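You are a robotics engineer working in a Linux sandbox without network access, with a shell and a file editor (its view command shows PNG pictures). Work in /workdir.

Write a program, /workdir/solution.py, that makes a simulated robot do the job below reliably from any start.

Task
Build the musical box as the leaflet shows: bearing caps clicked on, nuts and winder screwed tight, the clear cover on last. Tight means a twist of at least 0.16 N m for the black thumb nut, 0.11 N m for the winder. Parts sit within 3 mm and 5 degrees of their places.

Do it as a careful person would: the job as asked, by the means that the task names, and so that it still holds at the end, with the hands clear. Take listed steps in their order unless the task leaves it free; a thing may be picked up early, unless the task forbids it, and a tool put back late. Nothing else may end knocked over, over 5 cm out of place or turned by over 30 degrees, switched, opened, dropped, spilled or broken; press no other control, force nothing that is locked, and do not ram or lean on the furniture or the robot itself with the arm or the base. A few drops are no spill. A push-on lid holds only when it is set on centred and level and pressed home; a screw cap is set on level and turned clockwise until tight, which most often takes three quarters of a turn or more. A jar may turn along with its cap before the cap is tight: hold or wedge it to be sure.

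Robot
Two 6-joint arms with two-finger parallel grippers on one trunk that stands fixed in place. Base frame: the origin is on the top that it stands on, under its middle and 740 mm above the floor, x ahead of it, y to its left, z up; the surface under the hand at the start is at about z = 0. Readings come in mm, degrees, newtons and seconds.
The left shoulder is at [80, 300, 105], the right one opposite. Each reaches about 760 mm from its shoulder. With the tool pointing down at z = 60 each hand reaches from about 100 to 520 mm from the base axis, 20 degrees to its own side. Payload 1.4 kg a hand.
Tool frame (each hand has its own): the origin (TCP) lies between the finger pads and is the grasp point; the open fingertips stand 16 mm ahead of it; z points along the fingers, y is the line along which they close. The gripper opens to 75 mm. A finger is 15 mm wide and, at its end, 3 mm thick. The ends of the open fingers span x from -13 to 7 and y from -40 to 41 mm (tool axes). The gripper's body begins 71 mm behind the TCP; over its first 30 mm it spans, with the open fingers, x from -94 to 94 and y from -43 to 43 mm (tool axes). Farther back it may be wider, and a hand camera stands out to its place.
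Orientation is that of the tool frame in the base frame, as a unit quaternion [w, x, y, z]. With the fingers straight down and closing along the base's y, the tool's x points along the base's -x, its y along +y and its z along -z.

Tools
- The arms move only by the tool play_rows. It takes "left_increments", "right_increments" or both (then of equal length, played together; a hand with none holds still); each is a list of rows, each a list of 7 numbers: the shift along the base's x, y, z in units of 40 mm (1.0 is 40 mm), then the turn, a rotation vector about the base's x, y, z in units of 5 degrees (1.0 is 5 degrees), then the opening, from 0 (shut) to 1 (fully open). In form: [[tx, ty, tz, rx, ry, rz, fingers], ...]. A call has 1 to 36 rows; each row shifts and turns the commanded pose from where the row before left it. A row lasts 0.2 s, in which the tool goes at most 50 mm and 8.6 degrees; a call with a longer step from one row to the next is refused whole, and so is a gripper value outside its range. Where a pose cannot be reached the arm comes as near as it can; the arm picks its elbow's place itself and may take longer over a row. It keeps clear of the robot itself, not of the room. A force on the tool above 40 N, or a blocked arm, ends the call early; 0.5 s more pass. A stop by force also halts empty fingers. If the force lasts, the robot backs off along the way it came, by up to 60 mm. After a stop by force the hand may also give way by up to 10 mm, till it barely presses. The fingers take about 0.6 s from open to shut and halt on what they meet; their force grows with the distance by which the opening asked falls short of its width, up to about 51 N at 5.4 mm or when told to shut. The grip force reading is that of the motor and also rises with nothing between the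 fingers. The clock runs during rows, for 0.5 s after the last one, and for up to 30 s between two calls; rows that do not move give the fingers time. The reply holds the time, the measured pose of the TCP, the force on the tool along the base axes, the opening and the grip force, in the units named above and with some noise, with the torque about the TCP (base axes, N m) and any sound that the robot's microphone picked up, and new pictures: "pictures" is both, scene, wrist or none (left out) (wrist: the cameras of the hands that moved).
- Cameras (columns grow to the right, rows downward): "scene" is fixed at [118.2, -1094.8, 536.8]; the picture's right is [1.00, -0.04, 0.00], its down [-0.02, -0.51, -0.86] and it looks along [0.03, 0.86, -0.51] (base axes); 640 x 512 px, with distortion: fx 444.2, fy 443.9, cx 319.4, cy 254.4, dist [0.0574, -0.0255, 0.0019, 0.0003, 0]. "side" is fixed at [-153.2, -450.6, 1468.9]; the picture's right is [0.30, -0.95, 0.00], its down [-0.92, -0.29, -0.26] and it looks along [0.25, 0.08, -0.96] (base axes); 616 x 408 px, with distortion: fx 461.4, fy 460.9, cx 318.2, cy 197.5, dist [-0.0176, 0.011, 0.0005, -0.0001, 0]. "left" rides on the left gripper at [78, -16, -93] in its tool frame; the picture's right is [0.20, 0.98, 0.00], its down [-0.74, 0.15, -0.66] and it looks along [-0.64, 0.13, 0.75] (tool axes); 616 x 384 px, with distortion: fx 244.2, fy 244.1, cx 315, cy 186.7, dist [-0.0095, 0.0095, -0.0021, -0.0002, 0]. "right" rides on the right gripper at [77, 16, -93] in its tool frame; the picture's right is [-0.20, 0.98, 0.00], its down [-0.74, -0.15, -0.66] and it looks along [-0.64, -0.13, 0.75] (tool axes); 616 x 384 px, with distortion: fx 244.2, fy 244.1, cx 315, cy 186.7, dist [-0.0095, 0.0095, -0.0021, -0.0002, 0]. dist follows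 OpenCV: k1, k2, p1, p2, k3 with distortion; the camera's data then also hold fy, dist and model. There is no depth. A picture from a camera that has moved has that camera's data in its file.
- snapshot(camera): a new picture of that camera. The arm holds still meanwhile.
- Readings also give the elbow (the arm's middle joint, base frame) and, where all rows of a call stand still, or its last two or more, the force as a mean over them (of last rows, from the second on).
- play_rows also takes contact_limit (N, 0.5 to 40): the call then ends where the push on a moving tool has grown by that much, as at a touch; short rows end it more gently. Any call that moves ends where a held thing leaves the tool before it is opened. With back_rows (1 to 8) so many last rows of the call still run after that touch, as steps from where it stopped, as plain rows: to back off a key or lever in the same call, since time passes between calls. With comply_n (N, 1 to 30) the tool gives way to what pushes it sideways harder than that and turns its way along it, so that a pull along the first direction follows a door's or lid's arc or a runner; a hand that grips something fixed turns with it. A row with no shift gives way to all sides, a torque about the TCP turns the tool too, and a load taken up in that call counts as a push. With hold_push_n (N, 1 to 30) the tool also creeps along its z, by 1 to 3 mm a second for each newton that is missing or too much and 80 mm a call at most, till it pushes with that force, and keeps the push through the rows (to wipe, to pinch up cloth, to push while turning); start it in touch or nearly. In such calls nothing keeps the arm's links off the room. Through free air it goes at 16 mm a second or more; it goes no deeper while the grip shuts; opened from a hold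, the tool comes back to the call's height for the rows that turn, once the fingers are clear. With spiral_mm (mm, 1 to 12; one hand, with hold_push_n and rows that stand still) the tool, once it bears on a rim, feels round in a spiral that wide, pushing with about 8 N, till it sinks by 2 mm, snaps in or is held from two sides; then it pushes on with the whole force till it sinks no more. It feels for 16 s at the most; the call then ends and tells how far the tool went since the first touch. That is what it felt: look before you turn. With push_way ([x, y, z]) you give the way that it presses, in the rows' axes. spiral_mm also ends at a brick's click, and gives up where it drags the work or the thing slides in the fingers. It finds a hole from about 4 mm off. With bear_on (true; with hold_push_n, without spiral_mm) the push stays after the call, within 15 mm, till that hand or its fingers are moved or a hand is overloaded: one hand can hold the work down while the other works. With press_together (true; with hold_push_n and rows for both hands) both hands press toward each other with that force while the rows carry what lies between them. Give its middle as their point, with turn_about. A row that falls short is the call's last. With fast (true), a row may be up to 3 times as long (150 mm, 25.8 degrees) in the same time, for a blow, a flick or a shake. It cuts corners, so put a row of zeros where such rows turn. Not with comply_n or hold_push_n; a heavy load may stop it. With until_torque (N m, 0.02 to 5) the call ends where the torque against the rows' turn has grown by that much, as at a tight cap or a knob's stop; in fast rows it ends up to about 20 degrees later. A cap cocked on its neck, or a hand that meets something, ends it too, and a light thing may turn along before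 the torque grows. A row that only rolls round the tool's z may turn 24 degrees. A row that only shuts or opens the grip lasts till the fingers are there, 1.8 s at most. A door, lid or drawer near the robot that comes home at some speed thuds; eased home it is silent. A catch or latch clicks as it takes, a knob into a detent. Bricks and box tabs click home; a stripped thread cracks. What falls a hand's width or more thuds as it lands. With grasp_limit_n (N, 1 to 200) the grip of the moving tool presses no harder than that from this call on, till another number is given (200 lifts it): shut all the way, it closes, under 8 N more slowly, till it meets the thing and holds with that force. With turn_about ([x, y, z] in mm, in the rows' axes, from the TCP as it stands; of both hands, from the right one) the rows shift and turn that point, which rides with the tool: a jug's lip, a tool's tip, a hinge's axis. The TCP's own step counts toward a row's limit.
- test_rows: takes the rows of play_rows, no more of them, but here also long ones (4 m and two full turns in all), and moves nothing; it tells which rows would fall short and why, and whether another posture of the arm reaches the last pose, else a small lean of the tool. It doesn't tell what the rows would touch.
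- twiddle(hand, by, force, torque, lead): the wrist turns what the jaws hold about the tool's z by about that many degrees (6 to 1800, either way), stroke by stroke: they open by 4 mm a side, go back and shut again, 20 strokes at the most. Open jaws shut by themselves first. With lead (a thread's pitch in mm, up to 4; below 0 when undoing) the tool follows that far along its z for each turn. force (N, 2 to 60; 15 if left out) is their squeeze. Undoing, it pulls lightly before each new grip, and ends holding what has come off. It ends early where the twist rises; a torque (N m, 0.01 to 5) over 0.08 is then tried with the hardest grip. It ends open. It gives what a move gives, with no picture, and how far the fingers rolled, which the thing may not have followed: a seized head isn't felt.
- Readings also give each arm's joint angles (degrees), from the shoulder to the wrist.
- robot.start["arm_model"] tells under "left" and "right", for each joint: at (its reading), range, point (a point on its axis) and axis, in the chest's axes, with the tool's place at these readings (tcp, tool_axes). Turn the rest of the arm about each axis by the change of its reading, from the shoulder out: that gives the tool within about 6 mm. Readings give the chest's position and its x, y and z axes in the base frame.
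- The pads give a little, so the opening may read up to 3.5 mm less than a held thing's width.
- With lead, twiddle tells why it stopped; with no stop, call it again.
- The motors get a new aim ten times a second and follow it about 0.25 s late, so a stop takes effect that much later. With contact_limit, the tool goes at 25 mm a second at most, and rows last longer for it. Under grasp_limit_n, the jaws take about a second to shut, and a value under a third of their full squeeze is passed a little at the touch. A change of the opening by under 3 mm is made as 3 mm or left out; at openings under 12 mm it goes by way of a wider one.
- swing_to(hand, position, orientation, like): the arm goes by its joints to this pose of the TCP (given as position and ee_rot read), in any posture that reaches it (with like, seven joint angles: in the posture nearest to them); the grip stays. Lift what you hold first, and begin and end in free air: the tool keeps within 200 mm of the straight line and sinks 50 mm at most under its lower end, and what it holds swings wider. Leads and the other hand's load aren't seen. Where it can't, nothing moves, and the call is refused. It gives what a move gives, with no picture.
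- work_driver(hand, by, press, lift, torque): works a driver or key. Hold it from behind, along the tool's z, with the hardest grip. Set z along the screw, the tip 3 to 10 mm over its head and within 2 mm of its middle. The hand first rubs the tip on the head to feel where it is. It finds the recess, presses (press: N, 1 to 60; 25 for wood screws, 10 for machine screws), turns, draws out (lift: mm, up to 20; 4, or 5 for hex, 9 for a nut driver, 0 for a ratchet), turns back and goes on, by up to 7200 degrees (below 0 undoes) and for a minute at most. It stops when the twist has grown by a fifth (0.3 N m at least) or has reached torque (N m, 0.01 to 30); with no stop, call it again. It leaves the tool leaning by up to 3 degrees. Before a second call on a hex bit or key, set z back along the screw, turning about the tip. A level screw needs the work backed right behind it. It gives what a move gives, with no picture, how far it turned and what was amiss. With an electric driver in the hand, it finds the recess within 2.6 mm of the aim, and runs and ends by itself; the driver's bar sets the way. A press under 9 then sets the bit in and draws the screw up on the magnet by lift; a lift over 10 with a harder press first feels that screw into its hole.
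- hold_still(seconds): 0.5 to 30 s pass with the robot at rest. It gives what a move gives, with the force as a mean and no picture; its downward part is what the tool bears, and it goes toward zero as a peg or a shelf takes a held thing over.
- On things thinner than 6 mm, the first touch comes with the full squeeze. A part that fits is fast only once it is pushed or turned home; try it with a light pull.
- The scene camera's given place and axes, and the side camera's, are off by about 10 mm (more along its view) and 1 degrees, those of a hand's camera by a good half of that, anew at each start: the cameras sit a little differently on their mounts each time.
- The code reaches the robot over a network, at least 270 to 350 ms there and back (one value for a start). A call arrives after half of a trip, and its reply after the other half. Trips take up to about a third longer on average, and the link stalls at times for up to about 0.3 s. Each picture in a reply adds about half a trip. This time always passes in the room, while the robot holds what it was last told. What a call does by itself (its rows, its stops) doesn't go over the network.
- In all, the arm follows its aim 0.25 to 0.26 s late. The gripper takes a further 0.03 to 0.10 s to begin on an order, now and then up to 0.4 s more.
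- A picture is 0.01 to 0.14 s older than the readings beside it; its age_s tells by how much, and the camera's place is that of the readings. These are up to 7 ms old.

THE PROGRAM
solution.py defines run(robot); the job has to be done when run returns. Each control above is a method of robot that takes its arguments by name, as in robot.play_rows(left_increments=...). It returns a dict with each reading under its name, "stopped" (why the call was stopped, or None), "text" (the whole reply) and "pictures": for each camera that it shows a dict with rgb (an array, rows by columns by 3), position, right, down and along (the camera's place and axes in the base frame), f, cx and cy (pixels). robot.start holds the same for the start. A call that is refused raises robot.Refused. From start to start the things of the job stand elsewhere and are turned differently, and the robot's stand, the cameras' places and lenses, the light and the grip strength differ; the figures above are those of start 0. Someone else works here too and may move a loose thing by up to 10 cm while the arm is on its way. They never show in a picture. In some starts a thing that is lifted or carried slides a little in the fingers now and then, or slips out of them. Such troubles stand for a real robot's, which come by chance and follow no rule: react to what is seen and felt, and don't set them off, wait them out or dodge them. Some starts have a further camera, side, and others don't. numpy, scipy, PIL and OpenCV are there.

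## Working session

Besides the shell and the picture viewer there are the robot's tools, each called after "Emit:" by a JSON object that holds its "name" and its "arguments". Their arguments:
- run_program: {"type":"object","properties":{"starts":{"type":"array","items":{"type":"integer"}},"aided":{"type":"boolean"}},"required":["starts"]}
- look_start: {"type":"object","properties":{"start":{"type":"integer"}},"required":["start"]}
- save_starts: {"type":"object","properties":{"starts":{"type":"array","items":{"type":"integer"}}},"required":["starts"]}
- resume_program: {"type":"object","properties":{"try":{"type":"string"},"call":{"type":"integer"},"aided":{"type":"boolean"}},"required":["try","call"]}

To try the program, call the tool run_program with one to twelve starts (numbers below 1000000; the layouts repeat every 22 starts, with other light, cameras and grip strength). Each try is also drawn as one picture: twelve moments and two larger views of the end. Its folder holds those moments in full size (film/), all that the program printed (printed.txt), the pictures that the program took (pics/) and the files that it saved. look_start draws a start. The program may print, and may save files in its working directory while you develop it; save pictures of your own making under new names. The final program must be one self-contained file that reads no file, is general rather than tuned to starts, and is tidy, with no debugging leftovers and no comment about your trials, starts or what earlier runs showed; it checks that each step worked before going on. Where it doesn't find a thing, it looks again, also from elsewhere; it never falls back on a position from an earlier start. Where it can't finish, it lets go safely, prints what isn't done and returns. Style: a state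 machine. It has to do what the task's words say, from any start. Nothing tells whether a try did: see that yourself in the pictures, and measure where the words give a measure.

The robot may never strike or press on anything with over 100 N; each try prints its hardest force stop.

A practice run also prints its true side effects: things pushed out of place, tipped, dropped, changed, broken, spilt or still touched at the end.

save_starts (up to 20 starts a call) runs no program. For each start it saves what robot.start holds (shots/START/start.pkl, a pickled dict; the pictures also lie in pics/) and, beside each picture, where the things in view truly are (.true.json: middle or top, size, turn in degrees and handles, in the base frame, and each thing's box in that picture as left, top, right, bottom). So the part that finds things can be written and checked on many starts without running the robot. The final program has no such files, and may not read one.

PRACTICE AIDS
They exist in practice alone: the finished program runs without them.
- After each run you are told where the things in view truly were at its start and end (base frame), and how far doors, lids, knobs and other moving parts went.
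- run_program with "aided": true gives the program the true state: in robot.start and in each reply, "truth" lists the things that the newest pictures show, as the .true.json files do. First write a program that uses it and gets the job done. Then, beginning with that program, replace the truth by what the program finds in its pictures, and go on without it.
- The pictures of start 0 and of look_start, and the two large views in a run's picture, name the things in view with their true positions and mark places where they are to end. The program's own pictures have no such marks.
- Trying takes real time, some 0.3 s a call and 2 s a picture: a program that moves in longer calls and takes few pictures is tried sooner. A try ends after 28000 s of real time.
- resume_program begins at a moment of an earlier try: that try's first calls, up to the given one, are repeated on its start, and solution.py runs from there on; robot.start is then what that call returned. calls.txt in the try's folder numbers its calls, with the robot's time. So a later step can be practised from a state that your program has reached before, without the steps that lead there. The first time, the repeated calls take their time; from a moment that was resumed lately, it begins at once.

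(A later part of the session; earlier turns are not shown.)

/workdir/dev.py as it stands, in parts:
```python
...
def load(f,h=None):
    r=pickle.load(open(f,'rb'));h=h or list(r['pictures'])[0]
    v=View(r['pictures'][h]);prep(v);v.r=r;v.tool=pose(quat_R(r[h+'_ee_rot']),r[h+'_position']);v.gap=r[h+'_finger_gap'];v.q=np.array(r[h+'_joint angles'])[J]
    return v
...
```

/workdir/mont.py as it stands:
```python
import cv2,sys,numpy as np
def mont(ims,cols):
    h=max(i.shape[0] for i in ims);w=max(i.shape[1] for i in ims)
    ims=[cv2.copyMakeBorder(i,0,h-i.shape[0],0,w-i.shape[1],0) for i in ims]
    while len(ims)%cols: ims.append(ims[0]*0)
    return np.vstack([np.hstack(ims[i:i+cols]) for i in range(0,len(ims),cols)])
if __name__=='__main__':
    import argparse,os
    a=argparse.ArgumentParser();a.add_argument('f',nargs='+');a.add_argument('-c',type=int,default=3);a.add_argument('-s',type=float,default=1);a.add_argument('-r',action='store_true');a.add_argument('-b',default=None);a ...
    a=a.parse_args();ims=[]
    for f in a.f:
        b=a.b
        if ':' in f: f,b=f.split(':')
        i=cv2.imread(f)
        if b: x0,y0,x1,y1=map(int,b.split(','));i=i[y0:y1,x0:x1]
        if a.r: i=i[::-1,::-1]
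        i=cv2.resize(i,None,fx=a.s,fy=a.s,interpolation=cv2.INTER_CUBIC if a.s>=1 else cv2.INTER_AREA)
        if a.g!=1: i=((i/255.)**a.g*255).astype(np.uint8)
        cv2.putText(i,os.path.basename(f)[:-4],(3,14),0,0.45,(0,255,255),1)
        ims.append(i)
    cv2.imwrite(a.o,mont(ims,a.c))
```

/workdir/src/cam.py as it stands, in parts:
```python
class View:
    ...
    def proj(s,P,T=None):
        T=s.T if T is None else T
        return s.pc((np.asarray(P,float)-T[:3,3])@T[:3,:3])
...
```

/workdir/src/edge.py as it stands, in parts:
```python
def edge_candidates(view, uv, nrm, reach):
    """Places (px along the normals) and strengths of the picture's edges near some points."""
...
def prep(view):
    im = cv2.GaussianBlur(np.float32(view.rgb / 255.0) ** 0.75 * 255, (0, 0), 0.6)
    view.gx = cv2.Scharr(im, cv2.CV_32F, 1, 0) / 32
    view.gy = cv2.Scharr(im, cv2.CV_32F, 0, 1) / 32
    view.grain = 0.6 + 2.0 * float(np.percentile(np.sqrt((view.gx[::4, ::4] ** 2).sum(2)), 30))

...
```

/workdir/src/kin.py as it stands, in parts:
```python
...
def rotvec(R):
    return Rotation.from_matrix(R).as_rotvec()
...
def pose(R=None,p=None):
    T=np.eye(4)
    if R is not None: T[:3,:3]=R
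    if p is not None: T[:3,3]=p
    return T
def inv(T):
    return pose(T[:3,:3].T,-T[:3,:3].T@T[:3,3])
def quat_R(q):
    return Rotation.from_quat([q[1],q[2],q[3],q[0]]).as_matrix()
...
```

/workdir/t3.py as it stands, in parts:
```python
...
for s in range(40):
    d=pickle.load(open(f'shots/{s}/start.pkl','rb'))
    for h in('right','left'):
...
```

View /workdir/start0/pics/000_side.png

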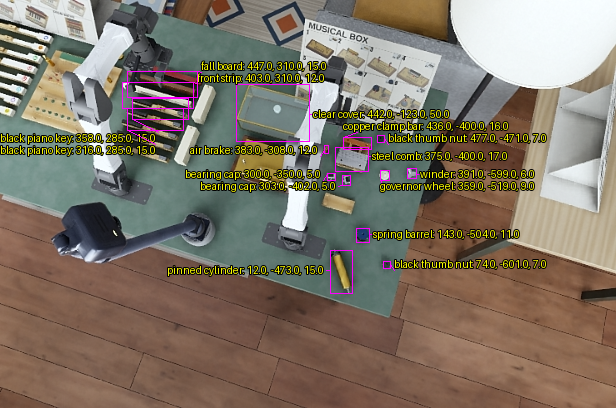

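```bash
cd /workdir; python truth.py; cat ba2.py; ls runs runs/006_start0 | head -80; cat shots/0/pics/000_side.true.json | head -c 3000
```

```text
0 brake 383,-308,12 y-179 t0; cap 300,-350,5 y-164 t90; cap 303,-402,5 y122 t90; nut 74,-601,7 y31 t0; nut 477,-471,7 y171 t0; cover 442,-123,50 y-89 t0; bar 436,-400,16 y-90 t0; wheel 359,-519,9 y63 t0; cylinder 12,-473,15 y-144 t2; barrel 143,-504,11 y92 t0; comb 375,-400,17 y-90 t0; winder 391,-599,6 y-48 t106
1 brake 452,-37,12 y20 t0; cap 329,-250,5 y62 t90; cap 308,-30,5 y-81 t90; nut 307,-203,7 y-46 t0; nut 25,-142,7 y6 t0; cover 448,140,50 y-90 t0; rest 313,-118,7 y-95 t0; bar 353,-122,16 y-95 t0; wheel 429,-227,9 y-57 t0; base 275,140,37 y-90 t0; cylinder 106,-73,20 y-73 t0; barrel 132,-248,11 y-88 t0; comb 293,-117,17 y-95 t0; winder 226,-223,6 y-151 t106
2 brake 432,-316,12 y-121 t0; cap 294,-384,5 y-23 t90; cap 446,-236,5 y-75 t90; nut 329,-290,7 y158 t0; nut 420,-181,7 y-65 t0; cover 441,49,50 y-88 t0; rest 318,-179,7 y-87 t0; bar 359,-177,16 y-87 t0; wheel 151,-307,9 y44 t0; cylinder 219,-239,20 y-80 t0; barrel 193,-391,11 y109 t0; comb 298,-180,17 y-87 t0; winder 119,-125,6 y-134 t106
3 brake 355,-265,12 y-180 t0; cap 224,-206,5 y-132 t90; cap 320,-117,5 y-43 t90; nut 321,-191,7 y141 t0; nut 300,-262,7 y142 t0; cover 441,156,50 y-91 t0; rest 395,-100,7 y-90 t0; bar 436,-100,16 y-90 t0; wheel 481,-119,9 y-49 t0; base 275,140,37 y-90 t0; cylinder 113,28,15 y-63 t2; barrel 116,-174,11 y179 t0; comb 375,-100,17 y-90 t0; winder 437,-16,6 y-169 t106
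4 brake 482,-17,12 y91 t0; cap 234,-314,5 y-26 t90; cap 318,-259,5 y-56 t90; nut 62,-61,7 y37 t0; nut 488,-108,7 y-19 t0; cover 440,137,50 y-92 t0; rest 395,-100,7 y-90 t0; bar 436,-100,16 y-90 t0; wheel 155,-106,9 y22 t0; base 275,140,37 y-90 t0; cylinder 268,-85,18 y-49 t12; barrel 241,-248,11 y40 t0; comb 375,-100,17 y-90 t0; winder 404,-190,6 y161 t106
5 brake 452,-470,12 y126 t0; cap 428,-550,5 y-15 t90; cap 152,-508,5 y146 t90; nut 355,-600,7 y82 t0; nut 302,-620,7 y134 t0; cover 448,-160,50 y-90 t0; bar 489,-360,16 y-100 t0; wheel 235,-501,9 y169 t0; cylinder 314,-432,15 y78 t2; barrel 165,-612,11 y-5 t0; comb 429,-350,17 y-100 t0; winder 141,-392,6 y173 t106
6 brake 215,-53,12 y175 t0; cap 377,-52,5 y-92 t90; cap 200,-207,5 y76 t90; nut 402,-216,7 y-116 t0; nut 429,-81,7 y-122 t0; cover 441,155,50 y-92 t0; rest 328,-129,7 y-95 t0; bar 369,-133,16 y-95 t0; wheel 158,-77,9 y-24 t0; base 275,140,37 y-90 t0; cylinder 121,40,20 y-119 t0; barrel 84,-155,11 y-70 t0; comb 308,-128,17 y-95 t0; winder 221,-295,6 y-56 t106
7 brake 220,-536,12 y-126 t0; cap 453,-464,5 y-1 t90; cap 160,-247,5 y-116 t90; nut 273,-536,7 y142 t0; nut 313,-629,7 y118 t0; cover 439,-201,50 y-90 t0; bar 407,-403,16 y-97 t0; wheel 373,-511,9 y114 t0; cylinder 244,-426,20 y-97 t0; barrel 91,-555,11 y107 t0; comb 346,-396,17 y-97 t0; winder 352,-573,6 y-56 t106
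8 brake 392,-613,12 y-142 t0; cap 262,-550,5 y-60 t90; cap 482,-478,5 y33 t90; nut 300,-349,7 y-74 t0; nut 219,-493,7 y96 t0; cover 440,-137,50 y-91 t0; bar 435,-404,16 y-90 t0; wheel 295,-411,9 y112 t0; cylinder 108,-475,15 y173 t2; barrel 112,-553,11 y-48 t0; comb 374,-404,17 y-90 t0; winder 453,-304,6 y-56 t106
9 brake 324,-272,12 y-44 t0; cap 472,-172,5 y-40 t90; cap 147,26,5 y-161 t90; nut 385,-270,7 y46 t0; nut 91,-6,7 y103 t0; cover 448,140,50 y-90 t0; rest 384,-109,7 y-87 t0; bar 425,-107,16 y-87 t0; wheel 7,-177,9 y134 t0; base 275,140,37 y-90 t0; cylinder 243,-31,16 y3 t101; barrel 248,-221,11 y67 t0; comb 364,-110,17 y-87 t0; winder 341,-215,6 y121 t106
10 brake 229,-85,12 y-150 t0; cap 160,-75,5 y-69 t90; cap 305,-295,5 y-65 t90; nut 438,-67,7 y-155 t0; nut 368,-370,7 y76 t0; cover 437,92,50 y-89 t0; rest 395,-150,7 y-90 t0; bar 436,-150,16 y-90 t0; wheel 397,-313,9 y-94 t0; cylinder 88,-112,20 y-88 t0; barrel 247,-197,11 y-47 t0; comb 375,-150,17 y-90 t0; winder 249,-270,6 y-49 t106
11 brake 413,-365,12 y147 t0; cap 211,-332,5 y-137 t90; cap 389,-99,5 y0 t90; nut 359,-309,7 y-70 t0; nut 295,-322,7 y-178 t0; cover 444,51,50 y-90 t0; rest 395,-200,7 y-90 t0; bar 436,-200,16 y-90 t0; wheel 261,-176,9 y-65 t0; cylinder 88,-144,19 y-33 t2; barrel 263,-266,11 y69 t0; comb 375,-200,17 y-90 t0; winder 465,-117,6 y148 t106
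12 brake 96,-146,12 y-178 t0; cap 314,-105,5 y-178 t90; cap 320,-33,5 y29 t90; nut 349,-267,7 y43 t0; nut 416,-311,7 y-64 t0; cover 442,155,50 y-91 t0; rest 440,-83,7 y-77 t0; bar 480,-73,16 y-77 t0; wheel 369,-187,9 y-28 t0; base 275,140,37 y-90 t0; cylinder 216,-91,20 y-85 t0; barrel 108,-46,11 y178 t0; comb 421,-87,17 y-77 t0; winder 161,-293,6 y-132 t106
13 brake 438,-109,12 y-40 t0; cap 263,-174,5 y-18 t90; cap 412,-19,5 y10 t90; nut 137,-233,7 y-54 t0; nut 282,-277,7 y-20 t0; cover 398,140,50 y-90 t0; rest 345,-100,7 y-90 t0; bar 386,-100,16 y-90 t0; wheel 95,62,9 y-27 t0; base 225,140,37 y-90 t0; cylinder 89,-110,15 y24 t56; barrel 339,-221,11 y82 t0; comb 325,-100,17 y-90 t0; winder 249,-103,6 y-54 t106
14 brake 340,-458,12 y-27 t0; cap 485,-243,5 y57 t90; cap 273,-508,5 y24 t90; nut 482,-297,7 y-128 t0; nut 148,-215,7 y19 t0; cover 437,-89,50 y-90 t0; rest 394,-318,7 y-97 t0; bar 435,-323,16 y-97 t0; wheel 426,-426,9 y-72 t0; cylinder 91,-474,15 y-107 t2; barrel 300,-241,11 y-2 t0; comb 374,-316,17 y-97 t0; winder 179,-450,6 y27 t106
15 brake 286,-62,12 y150 t0; cap 475,-168,5 y-179 t90; cap 71,-171,5 y177 t90; nut 179,-191,7 y122 t0; nut 398,-303,7 y-132 t0; cover 443,127,50 y-89 t0; rest 393,-102,7 y-93 t0; bar 434,-105,16 y-93 t0; wheel 283,-257,9 y151 t0; base 275,140,37 y-90 t0; cylinder 31,-103,15 y16 t2; barrel 425,-241,11 y5 t0; comb 373,-101,17 y-93 t0; winder 310,-198,6 y-43 t106
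16 brake 328,-285,12 y-26 t0; cap 419,-262,5 y175 t90; cap 432,-13,5 y4 t90; nut 290,-188,7 y-150 t0; nut 200,-242,7 y-83 t0; cover 448,140,50 y-90 t0; rest 402,-123,7 y-91 t0; bar 443,-124,16 y-91 t0; wheel 242,-41,9 y117 t0; base 275,140,37 y-90 t0; cylinder 118,-32,20 y-77 t0; barrel 215,-160,11 y-122 t0; comb 383,-122,17 y-91 t0; winder 50,-156,6 y122 t106
17 brake 337,-313,12 y166 t0; cap 140,-27,5 y72 t90; cap 460,-129,5 y-136 t90; nut 249,-286,7 y-61 t0; nut 327,-49,7 y132 t0; cover 443,147,50 y-89 t0; rest 342,-151,7 y-119 t0; bar 377,-171,16 y-119 t0; wheel 182,-277,9 y170 t0; base 275,140,37 y-90 t0; cylinder 187,-177,15 y-4 t2; barrel 305,-259,11 y-5 t0; comb 324,-141,17 y-119 t0; winder 484,-40,6 y-165 t106
18 brake 382,-261,12 y106 t0; cap 323,-27,5 y43 t90; cap 314,-243,5 y-136 t90; nut 222,-207,7 y-178 t0; nut 292,-156,7 y-139 t0; cover 443,163,50 y-92 t0; rest 423,-117,7 y-67 t0; bar 461,-101,16 y-67 t0; wheel 135,-119,9 y167 t0; base 275,140,37 y-90 t0; cylinder 104,11,20 y-82 t0; barrel 251,-94,11 y41 t0; comb 405,-125,17 y-67 t0; winder 420,0,6 y-17 t106
19 brake 447,-476,12 y-67 t0; cap 392,-479,5 y153 t90; cap 288,-521,5 y178 t90; nut 167,-589,7 y115 t0; nut 165,-234,7 y7 t0; cover 441,-185,50 y-88 t0; bar 435,-383,16 y-91 t0; wheel 131,-382,9 y-153 t0; cylinder 367,-617,15 y-12 t2; barrel 233,-527,11 y177 t0; comb 374,-382,17 y-91 t0; winder 289,-357,6 y38 t106
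20 brake 425,-245,12 y127 t0; cap 375,-375,5 y16 t90; cap 188,-373,5 y27 t90; nut 186,-217,7 y136 t0; nut 322,-294,7 y59 t0; cover 448,40,50 y-90 t0; rest 333,-177,7 y-85 t0; bar 374,-173,16 y-85 t0; wheel 387,-318,9 y157 t0; cylinder 62,-107,18 y161 t5; barrel 227,-296,11 y-89 t0; comb 313,-179,17 y-85 t0; winder 451,-159,6 y51 t106
21 brake 226,-190,12 y159 t0; cap 349,-291,5 y-123 t90; cap 197,-318,5 y36 t90; nut 234,-100,7 y109 t0; nut 324,-351,7 y-48 t0; cover 386,83,50 y-92 t0; rest 386,-181,7 y-118 t0; bar 423,-200,16 y-118 t0; wheel 200,-243,9 y55 t0; leaflet 569,-110,133 y-90 t0; cylinder 22,-117,18 y161 t5; barrel 264,-316,11 y-108 t0; comb 369,-171,17 y-118 t0; winder 182,-107,6 y170 t106
exec(open('ba_base.py').read().split("if __name__")[0])
from scipy.optimize import least_squares
Ts=pickle.load(open('v/Ts0.pkl','rb'))
good=[1,2,3,5,6,7,10,14,16,17,20]
start=pickle.load(open('shots/0/start.pkl','rb'));C=Chain(start,'right')
B=pose(None,[275,-160,0])
def pred(x,v):
    X=inv(v.tool)@v.T
    return pose(rot(np.radians(x[15:18])),x[12:15])@C.fk(v.q+x[:6])@inv(C.fk(v.q))@v.tool@X@twist(x[6:12])
def fit(Ts,use):
    def res(x):
        r=[]
        for i in use:
            D=inv(B@inv(Ts[i]))@pred(x,views[i]);r+=list(D[:3,3])+list(np.degrees(rotvec(D[:3,:3]))*2.5)
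        return np.r_[r,x[:6]/5,x[6:9]/8,x[9:12]/1,x[12:15]/3,x[15:18]/.5]
    s=least_squares(res,np.zeros(18),loss='soft_l1');print(s.x);return s.x,s.fun[:6*len(use)].reshape(-1,6)
free=[k for k in par if k not in('kr','wr','cw','ch','pc','fz')]
T2,par,sd=bundle([views[i] for i in good],[Ts[i] for i in good],make,par,free,[mask]*21,sched=((4,1.5),(4,1.5),(3,1.2),(3,1),(3,1),(3,.8),(3,.8),(2,.6),(2,.6)),posesig=(3,1.5),psig=2)
for i,T in zip(good,T2): Ts[i]=T
print(par)
x,r=fit(Ts,good);print(r)
for i in range(21):
    if i not in good: Ts[i]=inv(pred(x,views[i]))@B
Ts,_,_=bundle(views,Ts,make,par,[],[mask]*21,sched=((8,3),(6,2),(4,1.5),(3,1)),posesig=(1,.5))
Ts,par,sd=bundle(views,Ts,make,par,free,[mask]*21,sched=((4,1.5),(3,1.2),(3,1),(3,.8),(2,.6),(2,.6),(2,.6),(2,.6)),posesig=(3,1.5),psig=2)
print(par);print(sd)
x,r=fit(Ts,range(21));print(r)
pickle.dump((Ts,par),open('v/Ts1.pkl','wb'))
S=make(par)
cv2.imwrite('v/a.png',mont([draw(views[i],[(S,Ts[i],())],3)[:620,300:1600] for i in (3,11,15,18)],2)[:,:])
runs:
003_start1
004_start0
005_start22
006_start0
007_start1
007_start3
007_start4

runs/006_start0:
calls.txt
film
film.png
pics
printed.txt
right001.pkl
right001.png
right002.pkl
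right002.png
right003.pkl
right003.png
right004.pkl
right004.png
right005.pkl
right005.png
right006.pkl
right006.png
right007.pkl
right007.png
right008.pkl
right008.png
right009.pkl
right009.png
right010.pkl
right010.png
right011.pkl
right011.png
right012.pkl
right012.png
right013.pkl
right013.png
right014.pkl
right014.png
right015.pkl
right015.png
right016.pkl
right016.png
right017.pkl
right017.png
right018.pkl
right018.png
right019.pkl
right019.png
right020.pkl
right020.png
right021.pkl
right021.png
right022.pkl
right022.png
right023.pkl
right023.png
right024.pkl
right024.png
right025.pkl
right025.png
right026.pkl
right026.png
right027.pkl
right027.png
right028.pkl
right028.png
right029.pkl
right029.png
right030.pkl
right030.png
right031.pkl
right031.png
right032.pkl
right032.png
right033.pkl
{"time_s": 0.0, "things": [{"name": "pinned cylinder", "centre": [12.0, -473.0, 15.0], "size": [139.0, 34.0, 34.0], "yaw": -144.0, "tilt": 2, "foot_top_z": [-3.0, 34.0], "box": [330, 250, 352, 293]}, {"name": "steel comb", "centre": [375.0, -400.0, 17.0], "size": [100.0, 54.0, 6.0], "yaw": -90.0, "tilt": 0, "foot_top_z": [14.0, 20.0], "box": [335, 147, 368, 171]}, {"name": "copper clamp bar", "centre": [436.0, -400.0, 16.0], "size": [92.0, 18.0, 4.0], "yaw": -90.0, "tilt": 0, "foot_top_z": [14.0, 18.0], "box": [343, 137, 371, 149]}, {"name": "spring barrel", "centre": [143.0, -504.0, 11.0], "size": [41.0, 41.0, 21.0], "yaw": 92.0, "tilt": 0, "foot_top_z": [0.0, 21.0], "box": [356, 228, 369, 242]}, {"name": "governor wheel", "centre": [359.0, -519.0, 9.0], "size": [32.0, 32.0, 18.0], "yaw": 63.0, "tilt": 0, "foot_top_z": [0.0, 18.0], "box": [380, 170, 389, 180]}, {"name": "air brake", "centre": [383.0, -308.0, 12.0], "size": [32.0, 15.0, 24.0], "yaw": -179.0, "tilt": 0, "foot_top_z":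 [0.0, 24.0], "box": [324, 145, 328, 153]}, {"name": "clear cover", "centre": [442.0, -123.0, 50.0], "size": [240.0, 130.0, 99.0], "yaw": -89.0, "tilt": 0, "foot_top_z": [0.0, 99.0], "box": [236, 84, 309, 141]}, {"name": "bearing cap", "centre": [300.0, -350.0, 5.0], "size": [10.0, 27.0, 21.0], "yaw": -164.0, "tilt": 90, "foot_top_z": [0.0, 10.0], "box": [327, 173, 335, 180]}, {"name": "bearing cap", "centre": [303.0, -402.0, 5.0], "size": [10.0, 27.0, 21.0], "yaw": 122.0, "tilt": 90, "foot_top_z": [0.0, 10.0], "box": [342, 175, 350, 185]}, {"name": "black thumb nut", "centre": [74.0, -601.0, 7.0], "size": [23.0, 23.0, 13.0], "yaw": 31.0, "tilt": 0, "foot_top_z": [0.0, 13.0], "box": [383, 261, 390, 268]}, {"name": "black thumb nut", "centre": [477.0, -471.0, 7.0], "size": [23.0, 23.0, 13.0], "yaw": 171.0, "tilt": 0, "foot_top_z": [0.0, 13.0], "box": [377, 135, 384, 142]}, {"name": "winder", "centre": [391.0, -599.0, 6.0], "size": [32.0, 12.0, 29.0], "yaw": -48.0, "tilt": 106, "foot_top_z": [-4.0, 15.0], "box": [407, 168, 416, 178]}, {"name": "front strip", "centre": [403.0, 310.0, 12.0], "size": [253.0, 14.0, 24.0], "yaw": -90.0, "tilt": 0, "foot_top_z": [0.0, 24.0], "box": [122, 82, 193, 108]}, {"name": "fall board", "centre": [447.0, 310.0, 15.0], "size": [253.0, 15.0, 30.0], "yaw": -90.0, "tilt": 0, "foot_top_z": [0.0, 30.0], "box": [127, 71, 197, 97]}, {"name": "black piano key", "centre": [358.0, 285.0, 15.0], "size": [12.0, 200.0, 29.0], "yaw": -180.0, "tilt": 0, "foot_top_z": [0.0, 29.0], "box": [132, 98, 188, 119]}, {"name": "black piano key", "centre": [316.0, 285.0, 15.0], "size": [12.0, 200.0, 29.0], "yaw": -180.0, "tilt": 0, "foot_top_z": [0.0, 29.0], "box": [127, 108, 183, 130]}]}
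```

```bash
cd /workdir; python mont.py runs/006_start0/right0{04,12,23,27,31,35,39,42,45,50,53,54}.png -c 3 -s 1 -o v/a.png
```

```text
(no output)
```

View /workdir/v/a.png

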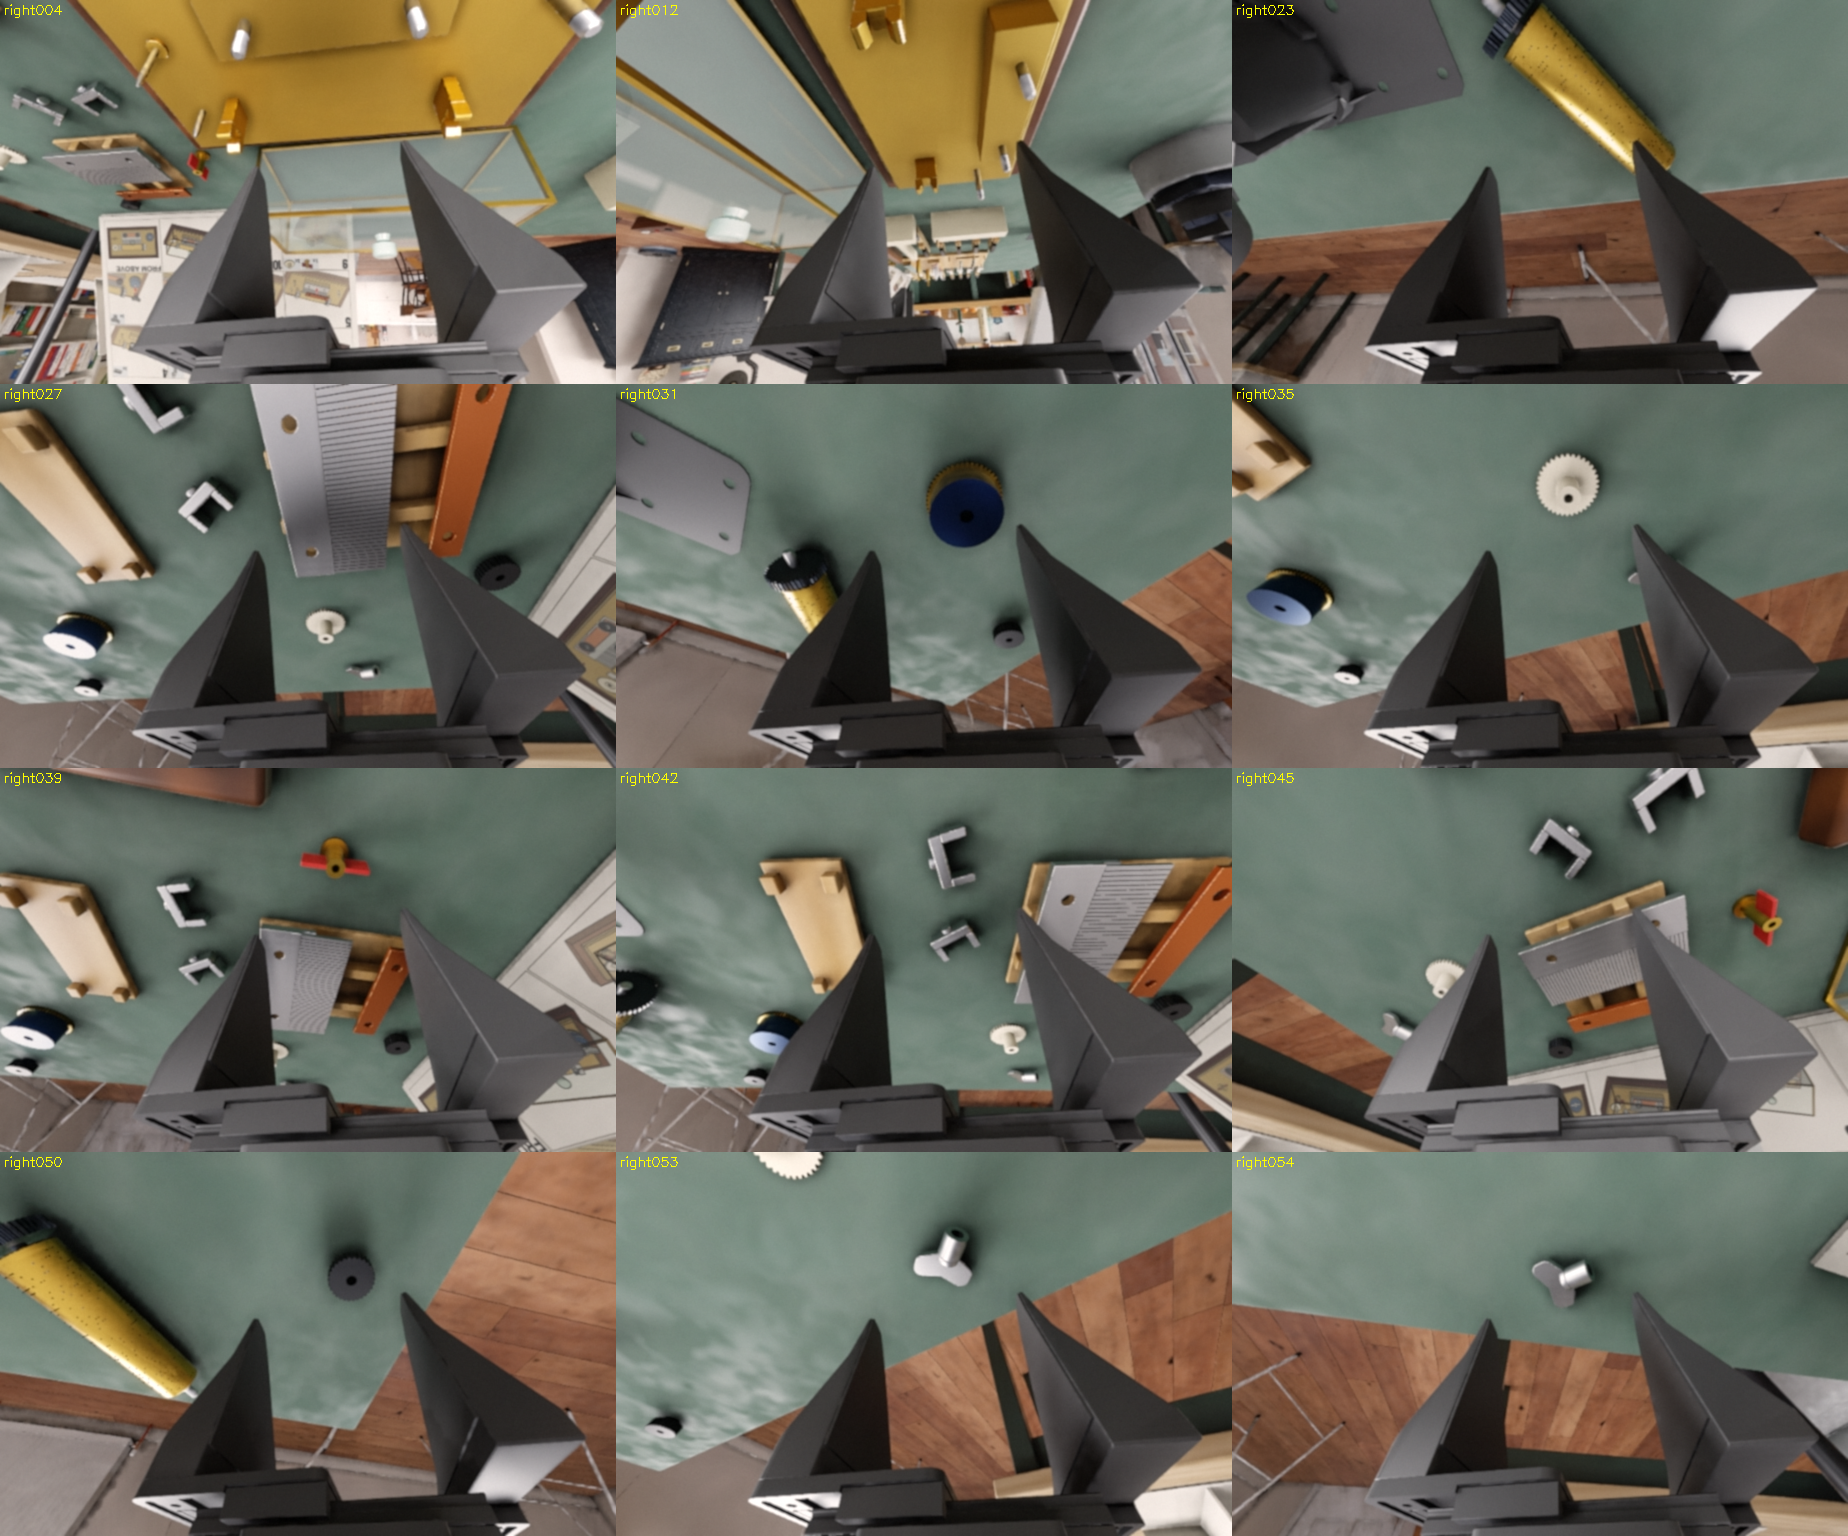

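```bash
cd /workdir; cat > t10.py <<'E'
exec(open('dev.py').read())
def grid(im,sc,x0,y0):
    im=cv2.resize(im[:,:,::-1],None,fx=sc,fy=sc,interpolation=cv2.INTER_CUBIC);im=((im/255.)**.7*255).astype(np.uint8)
    for u in range(0,616,20):
        x=int((u-x0+.5)*sc)
        if 0<=x<im.shape[1]: cv2.line(im,(x,0),(x,8),(0,255,255),1);cv2.putText(im,str(u),(x-10,20),0,.35,(0,255,255),1)
    for u in range(0,384,20):
        y=int((u-y0+.5)*sc)
        if 0<=y<im.shape[0]: cv2.line(im,(0,y),(8,y),(0,255,255),1);cv2.putText(im,str(u),(10,y+4),0,.35,(0,255,255),1)
    return im
s=pickle.load(open('shots/0/start.pkl','rb'))
v=load('runs/006_start0/right054.pkl');w=load('runs/007_start1/left002.pkl','left');w2=load('runs/007_start1/left001.pkl','left')
cv2.imwrite('v/a.png',mont([grid(v.rgb[120:,110:],3,110,120),np.hstack([grid(w.rgb[120:,170:420],3,170,120),grid(w2.rgb[120:,170:420],3,170,120)])],1))
E
python t10.py
```

```text
(no output)
```

View /workdir/v/a.png

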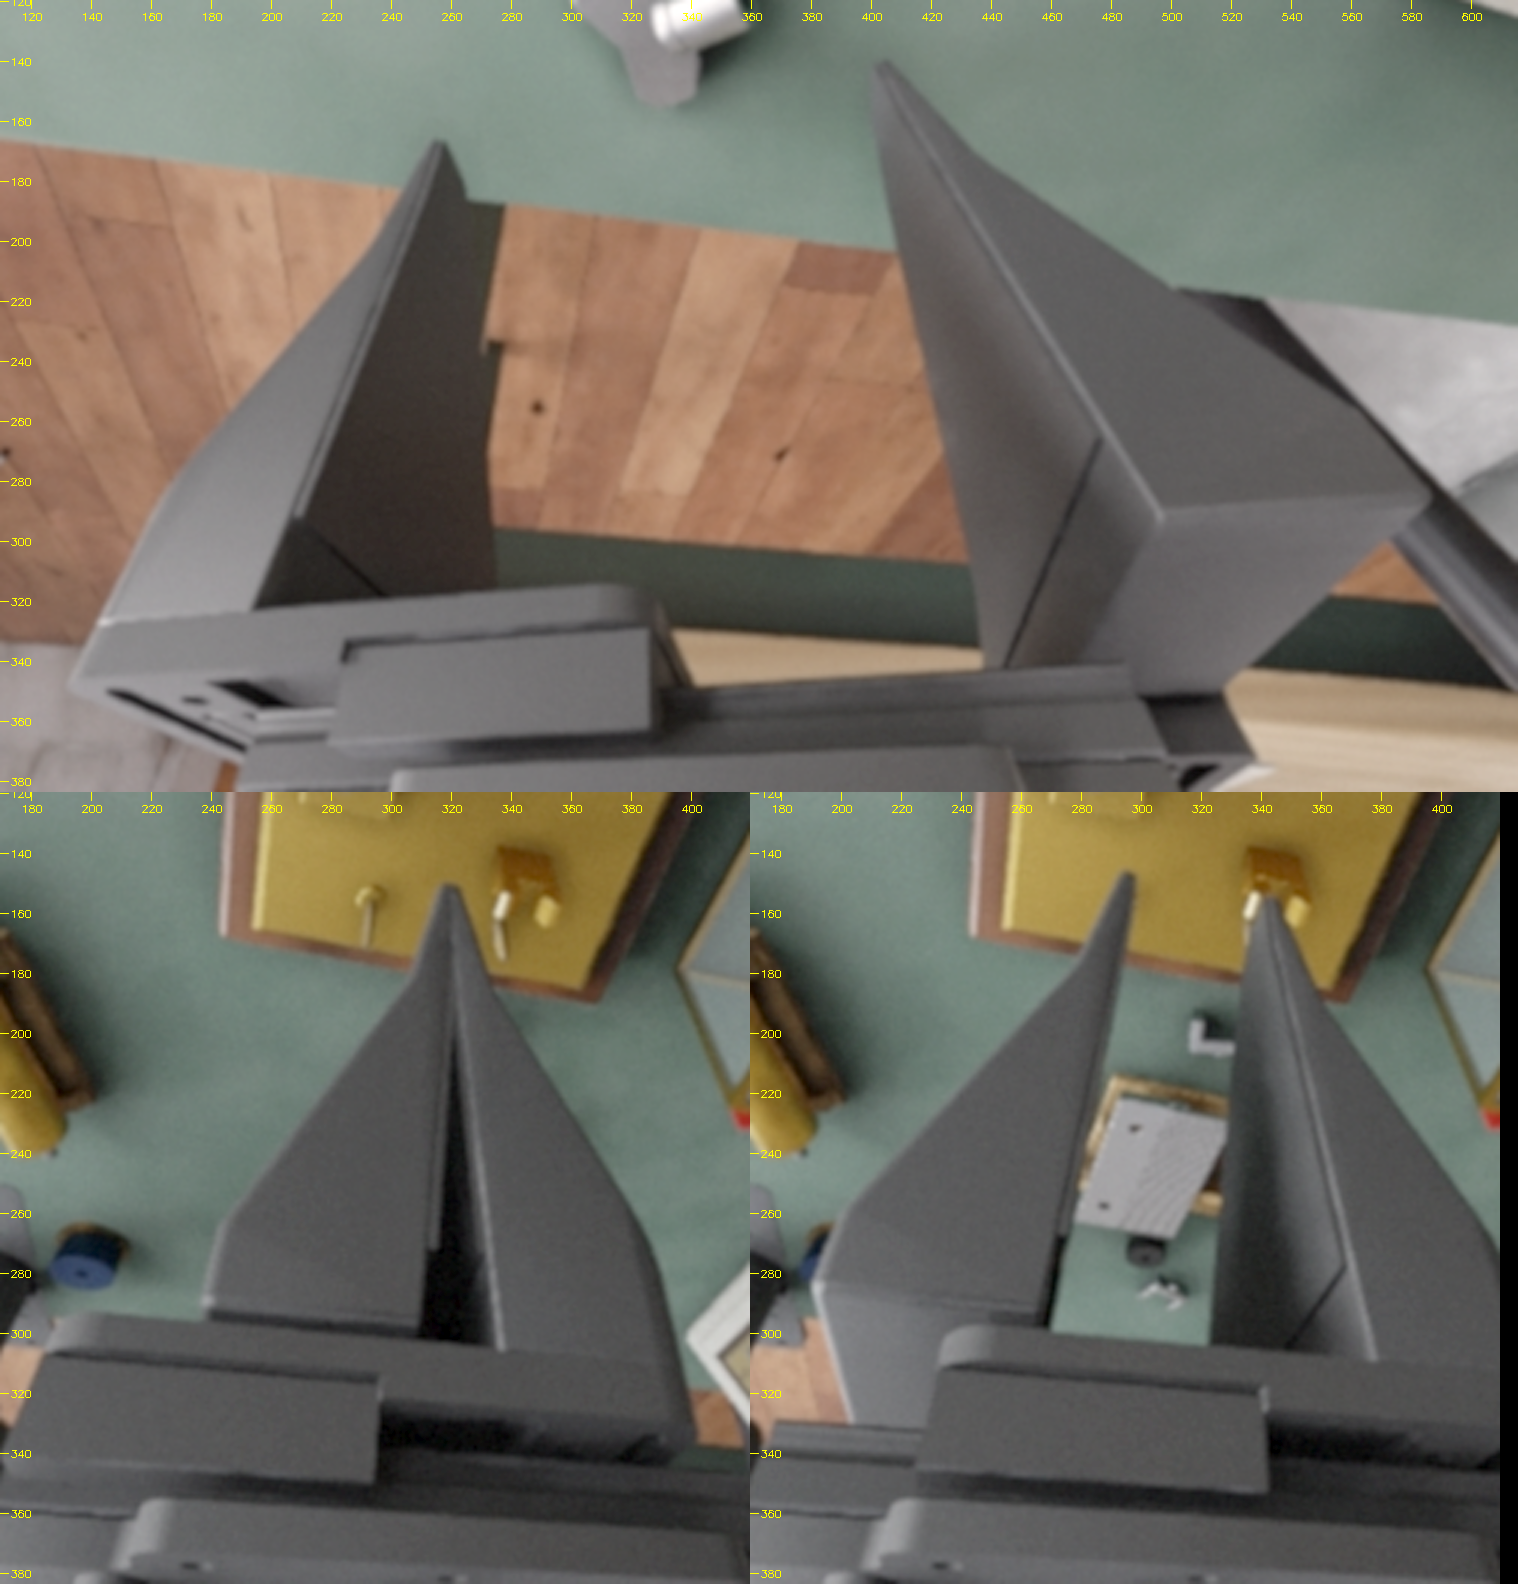

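```bash
cd /workdir; cat > fing.py <<'E'
exec(open('dev.py').read())
from scipy.optimize import least_squares
M=np.diag([1.,-1,1,1])
def getv(r,h):
    v=View(r['pictures'][h]);v.tool=pose(quat_R(r[h+'_ee_rot']),r[h+'_position']);v.gap=r[h+'_finger_gap'];prep(v);v.h=h
    v.X=inv(v.tool)@v.T;v.s=1 if h=='right' else -1
    return v
v0=getv(pickle.load(open('runs/006_start0/right054.pkl','rb')),'right')
def tipres(x):
    X=pose(None,x)@v0.X
    return (v0.proj(np.array([[7,39,15.5],[7,-39,15.5]]),X)-[[404,140],[256,167]]).ravel()
x=least_squares(tipres,np.zeros(3)).x;print(x);X0=pose(None,x)@v0.X
def bp(uv,ax,val):
    d=v0.ray(np.array(uv,float))@X0[:3,:3].T;t=(val-X0[ax,3])/d[:,ax];return X0[:3,3]+d*t[:,None]
L={'Afar':(1,bp([(401,146),(406,185),(424,262),(434,315)],1,37.5)),'Anear':(1,bp([(409,151),(494,286)],1,37.5)),'Aout':(1,bp([(408,142),(436,172),(500,214),(584,283)],0,7)),
 'Bfar':(-1,bp([(258,168),(265,187),(272,260),(275,308)],1,-37.5)),'Bnear':(-1,bp([(254,180),(209,291)],1,-37.5)),'Bout':(-1,bp([(253,169),(235,200),(168,277),(146,320)],0,7))}
for k in L: print(k,L[k][1].round(1).tolist())
for n in range(0,4):
  s=pickle.load(open(f'shots/{n}/start.pkl','rb'))
  for h in('left','right'):
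    v=getv(s,h);print(n,h,v.X[:3,3],v.gap,rotvec(v.X[:3,:3]))
E
python fing.py
```

```text
[-0.76 -7.65  1.42]
Afar [[4.3, 37.5, 15.3], [-12.5, 37.5, 4.1], [-32.2, 37.5, -28.6], [-48.1, 37.5, -46.2]]
Anear [[9.8, 37.5, 2.2], [16.0, 37.5, -64.3]]
Aout [[7.0, 40.4, 13.7], [7.0, 44.5, -11.7], [7.0, 55.5, -37.2], [7.0, 61.6, -61.4]]
Bfar [[6.9, -37.5, 13.7], [-5.1, -37.5, 11.8], [-30.5, -37.5, -19.0], [-43.5, -37.5, -38.6]]
Bnear [[7.3, -37.5, 3.2], [13.4, -37.5, -56.8]]
Bout [[7.0, -40.2, 13.5], [7.0, -44.5, -9.5], [7.0, -60.7, -46.3], [7.0, -61.1, -60.9]]
0 left [ 77.19 -16.48 -93.68] 74.9 [-0.6  -0.49  1.31]
0 right [ 77.58  16.36 -92.53] 74.9 [-0.51 -0.63  1.69]
1 left [ 78.06 -15.92 -93.25] 74.9 [-0.6  -0.49  1.3 ]
1 right [ 77.25  16.32 -93.19] 74.9 [-0.51 -0.63  1.69]
2 left [ 77.94 -15.43 -93.73] 75.1 [-0.6  -0.49  1.3 ]
2 right [ 77.63  15.31 -92.44] 75.1 [-0.51 -0.63  1.69]
3 left [ 76.84 -15.53 -93.52] 74.9 [-0.6  -0.49  1.3 ]
3 right [ 77.86  16.13 -92.58] 74.9 [-0.51 -0.63  1.69]
```

```bash
cd /workdir; cat > fing2.py <<'E'
exec(open('fing.py').read().split("for k in L:")[0])
def omaps(v,blur):
    xx=(v.gx**2).sum(2);yy=(v.gy**2).sum(2);xy=(v.gx*v.gy).sum(2);g=xx+yy+1e-6
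    m=g/(g+(3*v.grain)**2);c=(xx-yy)/g;s=2*xy/g
    o=[cv2.GaussianBlur(m*np.maximum(0,c*math.cos(k*math.pi/4)+s*math.sin(k*math.pi/4))**3,(0,0),blur) for k in range(8)]
    return np.array([a-cv2.blur(a,(25,25)) for a in o])
Xn=pose(v0.X[:3,:3],[77.5,16,-93])
V=np.vstack([L[k][1]-[0,L[k][0]*37.5,0] for k in L]);seg=[];n=0
for k in L:
    m=len(L[k][1]);seg+=[(n+i,n+i+1,L[k][0],k) for i in range(m-1)];n+=m
def samples(V,v,X):
    W=[];S=[];D=[]
    for a,b,s,k in seg:
        if v.gap<40 and k in('Afar','Anear'): continue
        if v.gap<15 and k in('Bfar','Bnear'): continue
        m=max(3,int(np.linalg.norm(V[a]-V[b])/1.5))
        for i in range(m):
            t=(i+.8)/(m+.6);w=np.zeros(len(V));w[a]=1-t;w[b]=t;W.append(w);S.append(s);D.append(V[b]-V[a])
    W=np.array(W);P=W@V+np.outer(S,[0,v.gap/2,0]);D=np.array(D);D/=np.linalg.norm(D,axis=1)[:,None]
    return W,P,D
def cam(v,x,P):
    P=(P+x[:3]+np.cross(np.radians(x[3:]),P))*[1,v.s,1]
    return v.proj(P,v.Xg)
groups={}
for s in range(40):
    st=pickle.load(open(f'shots/{s}/start.pkl','rb'))
    for h in('left','right'): groups[s,h]=[getv(st,h)]
for s in(1,3,4):
    for n in(1,2): groups[s,'left'].append(getv(pickle.load(open(f'runs/007_start{s}/left00{n}.pkl','rb')),'left'))
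for n in(31,35,50,54): groups[0,'right'].append(getv(pickle.load(open(f'runs/006_start0/right0{n}.pkl','rb')),'right'))
xs={}
rng=np.random.default_rng(0)
for key,g in groups.items():
    for v in g: v.Xg=pose(g[0].X[:3,:3],[77.5,16*v.s,-93])
    v=g[0];W,P,D=samples(V,v,None);P=P[::2];D=D[::2]
    uv=cam(v,np.zeros(6),P);t=cam(v,np.zeros(6),P+.1*D)-uv;b=np.round((np.arctan2(t[:,1],t[:,0])+math.pi/2)/(math.pi/8)).astype(int)%8
    def score(x,om):
        uv=np.round(v.proj((P[None]+x[:,None])*[1,v.s,1],v.Xg)).astype(int)
        return om[b,np.clip(uv[...,1],0,383),np.clip(uv[...,0],0,615)].mean(1)
    G=np.stack(np.meshgrid(*[np.arange(-12,12.1,1.2)]*3),-1).reshape(-1,3);sc=score(G,omaps(v,2.5));x=G[sc.argmax()]
    xs[key]=np.r_[x,0,0,0]
    for v in g: del v.rgb
V0=V.copy();keys=list(groups)
for reach,sig,free in((7,3,0),(5,2,0),(4,1.5,1),(4,1.5,1),(3,1,1),(3,1,1),(3,.8,1),(2,.6,1),(2,.6,1)):
    data=[]
    for gi,key in enumerate(keys):
        for v in groups[key]:
            x=xs[key];W,P,D=samples(V,v,None);uv=cam(v,x,P);t=cam(v,x,P+.1*D)-uv;n=np.c_[-t[:,1],t[:,0]]/np.linalg.norm(t,axis=1)[:,None]
            G=np.stack([((cam(v,x,P+.01*e)-uv)*n).sum(1)/.01 for e in np.eye(3)],1)
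            A=np.c_[G,np.cross(P,G)*math.pi/180,(W[:,:,None]*G[:,None,:]).reshape(len(P),-1)]
            data.append((gi,A,*edge_candidates(v,uv,n,reach)))
    N=6*len(keys);d=np.zeros(N+V.size)
    for it in range(4):
        H=np.zeros((len(d),len(d)));g=np.zeros(len(d));rs=[];ws=[]
        for gi,A,pl,st in data:
            cols=np.r_[6*gi:6*gi+6,N:len(d)];pr=A@d[cols]
            w=st*np.exp(-0.5*((pl-pr[:,None])/sig)**2);sw=w.sum(1);tg=(w*pl).sum(1)/(sw+1e-9);ww=sw/(sw+0.15)
            H[np.ix_(cols,cols)]+=A.T@(A*ww[:,None]);g[cols]+=A.T@(ww*tg);rs.append(tg-pr);ws.append(ww)
        for gi,key in enumerate(keys):
            pw=1/np.repeat([4,.4],3)**2;H[6*gi:6*gi+6,6*gi:6*gi+6]+=np.diag(pw);g[6*gi:6*gi+6]-=pw*xs[key]
        pw=1/5**2 if free else 1e6
        H[N:,N:]+=np.eye(V.size)*pw;g[N:]+=pw*(V0-V).ravel()
        d=np.linalg.solve(H,g)
    for gi,key in enumerate(keys): xs[key]=xs[key]+d[6*gi:6*gi+6]
    V=V+d[N:].reshape(-1,3);r=np.concatenate(rs);w=np.concatenate(ws);print('rms %.2f frac %.2f'%(np.sqrt((w*r*r).sum()/w.sum()),w.mean()))
fr={}
for (gi,*_),w in zip(data,ws): fr.setdefault(keys[gi],[]).append(round(w.mean(),2))
for h in('left','right'):
    X=np.array([xs[s,h] for s in range(40)]);print(h,X.mean(0),X.std(0),np.abs(X).max(0));print([fr[s,h] for s in range(40)].__repr__().replace('np.float64','').replace('(','').replace(')',''))
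n=0
for k in L:
    m=len(L[k][1]);print(k,V[n:n+m].round(1).tolist());n+=m
print(xs[0,'right'],xs[1,'left'])
pickle.dump((V,xs),open('v/fing.pkl','wb'))
E
time python fing2.py
```

```text
[-0.76 -7.65  1.42]
rms 0.94 frac 0.84
rms 0.87 frac 0.82
rms 0.46 frac 0.83
rms 0.45 frac 0.82
rms 0.36 frac 0.80
rms 0.35 frac 0.80
rms 0.31 frac 0.79
rms 0.27 frac 0.78
rms 0.26 frac 0.78
left [-0.74  0.65  0.64 -0.09 -0.01  0.03] [6.59 3.62 6.12 0.31 0.33 0.37] [13.34  9.05 12.84  0.81  0.85  0.83]
[[0.81], [0.8, 0.58, 0.62], [0.8], [0.81, 0.72, 0.7], [0.73, 0.7, 0.63], [0.8], [0.77], [0.81], [0.8], [0.79], [0.8], [0.81], [0.81], [0.82], [0.82], [0.79], [0.76], [0.77], [0.79], [0.79], [0.78], [0.8], [0.81], [0.78], [0.81], [0.81], [0.79], [0.77], [0.82], [0.81], [0.77], [0.81], [0.81], [0.79], [0.81], [0.82], [0.8], [0.81], [0.81], [0.78]]
right [ 0.96 -0.63 -0.55  0.06  0.02 -0.03] [4.81 3.96 5.58 0.3  0.37 0.3 ] [10.81 12.26 16.18  0.85  0.84  0.82]
[[0.72, 0.75, 0.79, 0.73, 0.68], [0.78], [0.75], [0.77], [0.78], [0.77], [0.78], [0.72], [0.73], [0.78], [0.76], [0.8], [0.8], [0.8], [0.75], [0.79], [0.81], [0.81], [0.79], [0.75], [0.82], [0.79], [0.73], [0.79], [0.77], [0.79], [0.73], [0.77], [0.77], [0.77], [0.79], [0.78], [0.79], [0.78], [0.79], [0.81], [0.74], [0.81], [0.77], [0.76]]
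Afar [[6.0, -1.3, 11.8], [-8.9, -1.1, 3.8], [-30.2, 0.2, -20.7], [-51.3, 1.8, -43.0]]
Anear [[9.6, -1.5, 2.1], [9.6, 2.7, -64.4]]
Aout [[9.2, 1.2, 13.4], [9.6, 6.1, -15.8], [8.0, 22.2, -50.8], [10.0, 24.3, -60.7]]
Bfar [[6.9, 0.1, 14.1], [-3.8, 0.1, 13.6], [-17.6, -0.1, -1.1], [-47.8, -2.1, -34.6]]
Bnear [[7.5, 0.6, 3.1], [7.1, -3.3, -56.6]]
Bout [[8.9, -1.1, 13.1], [8.5, -6.3, -14.1], [8.4, -21.3, -50.4], [6.0, -24.1, -60.6]]
[ 0.88  7.51 -0.77 -0.47  0.14 -0.27] [ 3.29 -0.17  0.93  0.03  0.3   0.09]
real	0m31.205s
user	0m28.082s
sys	0m3.977s
```

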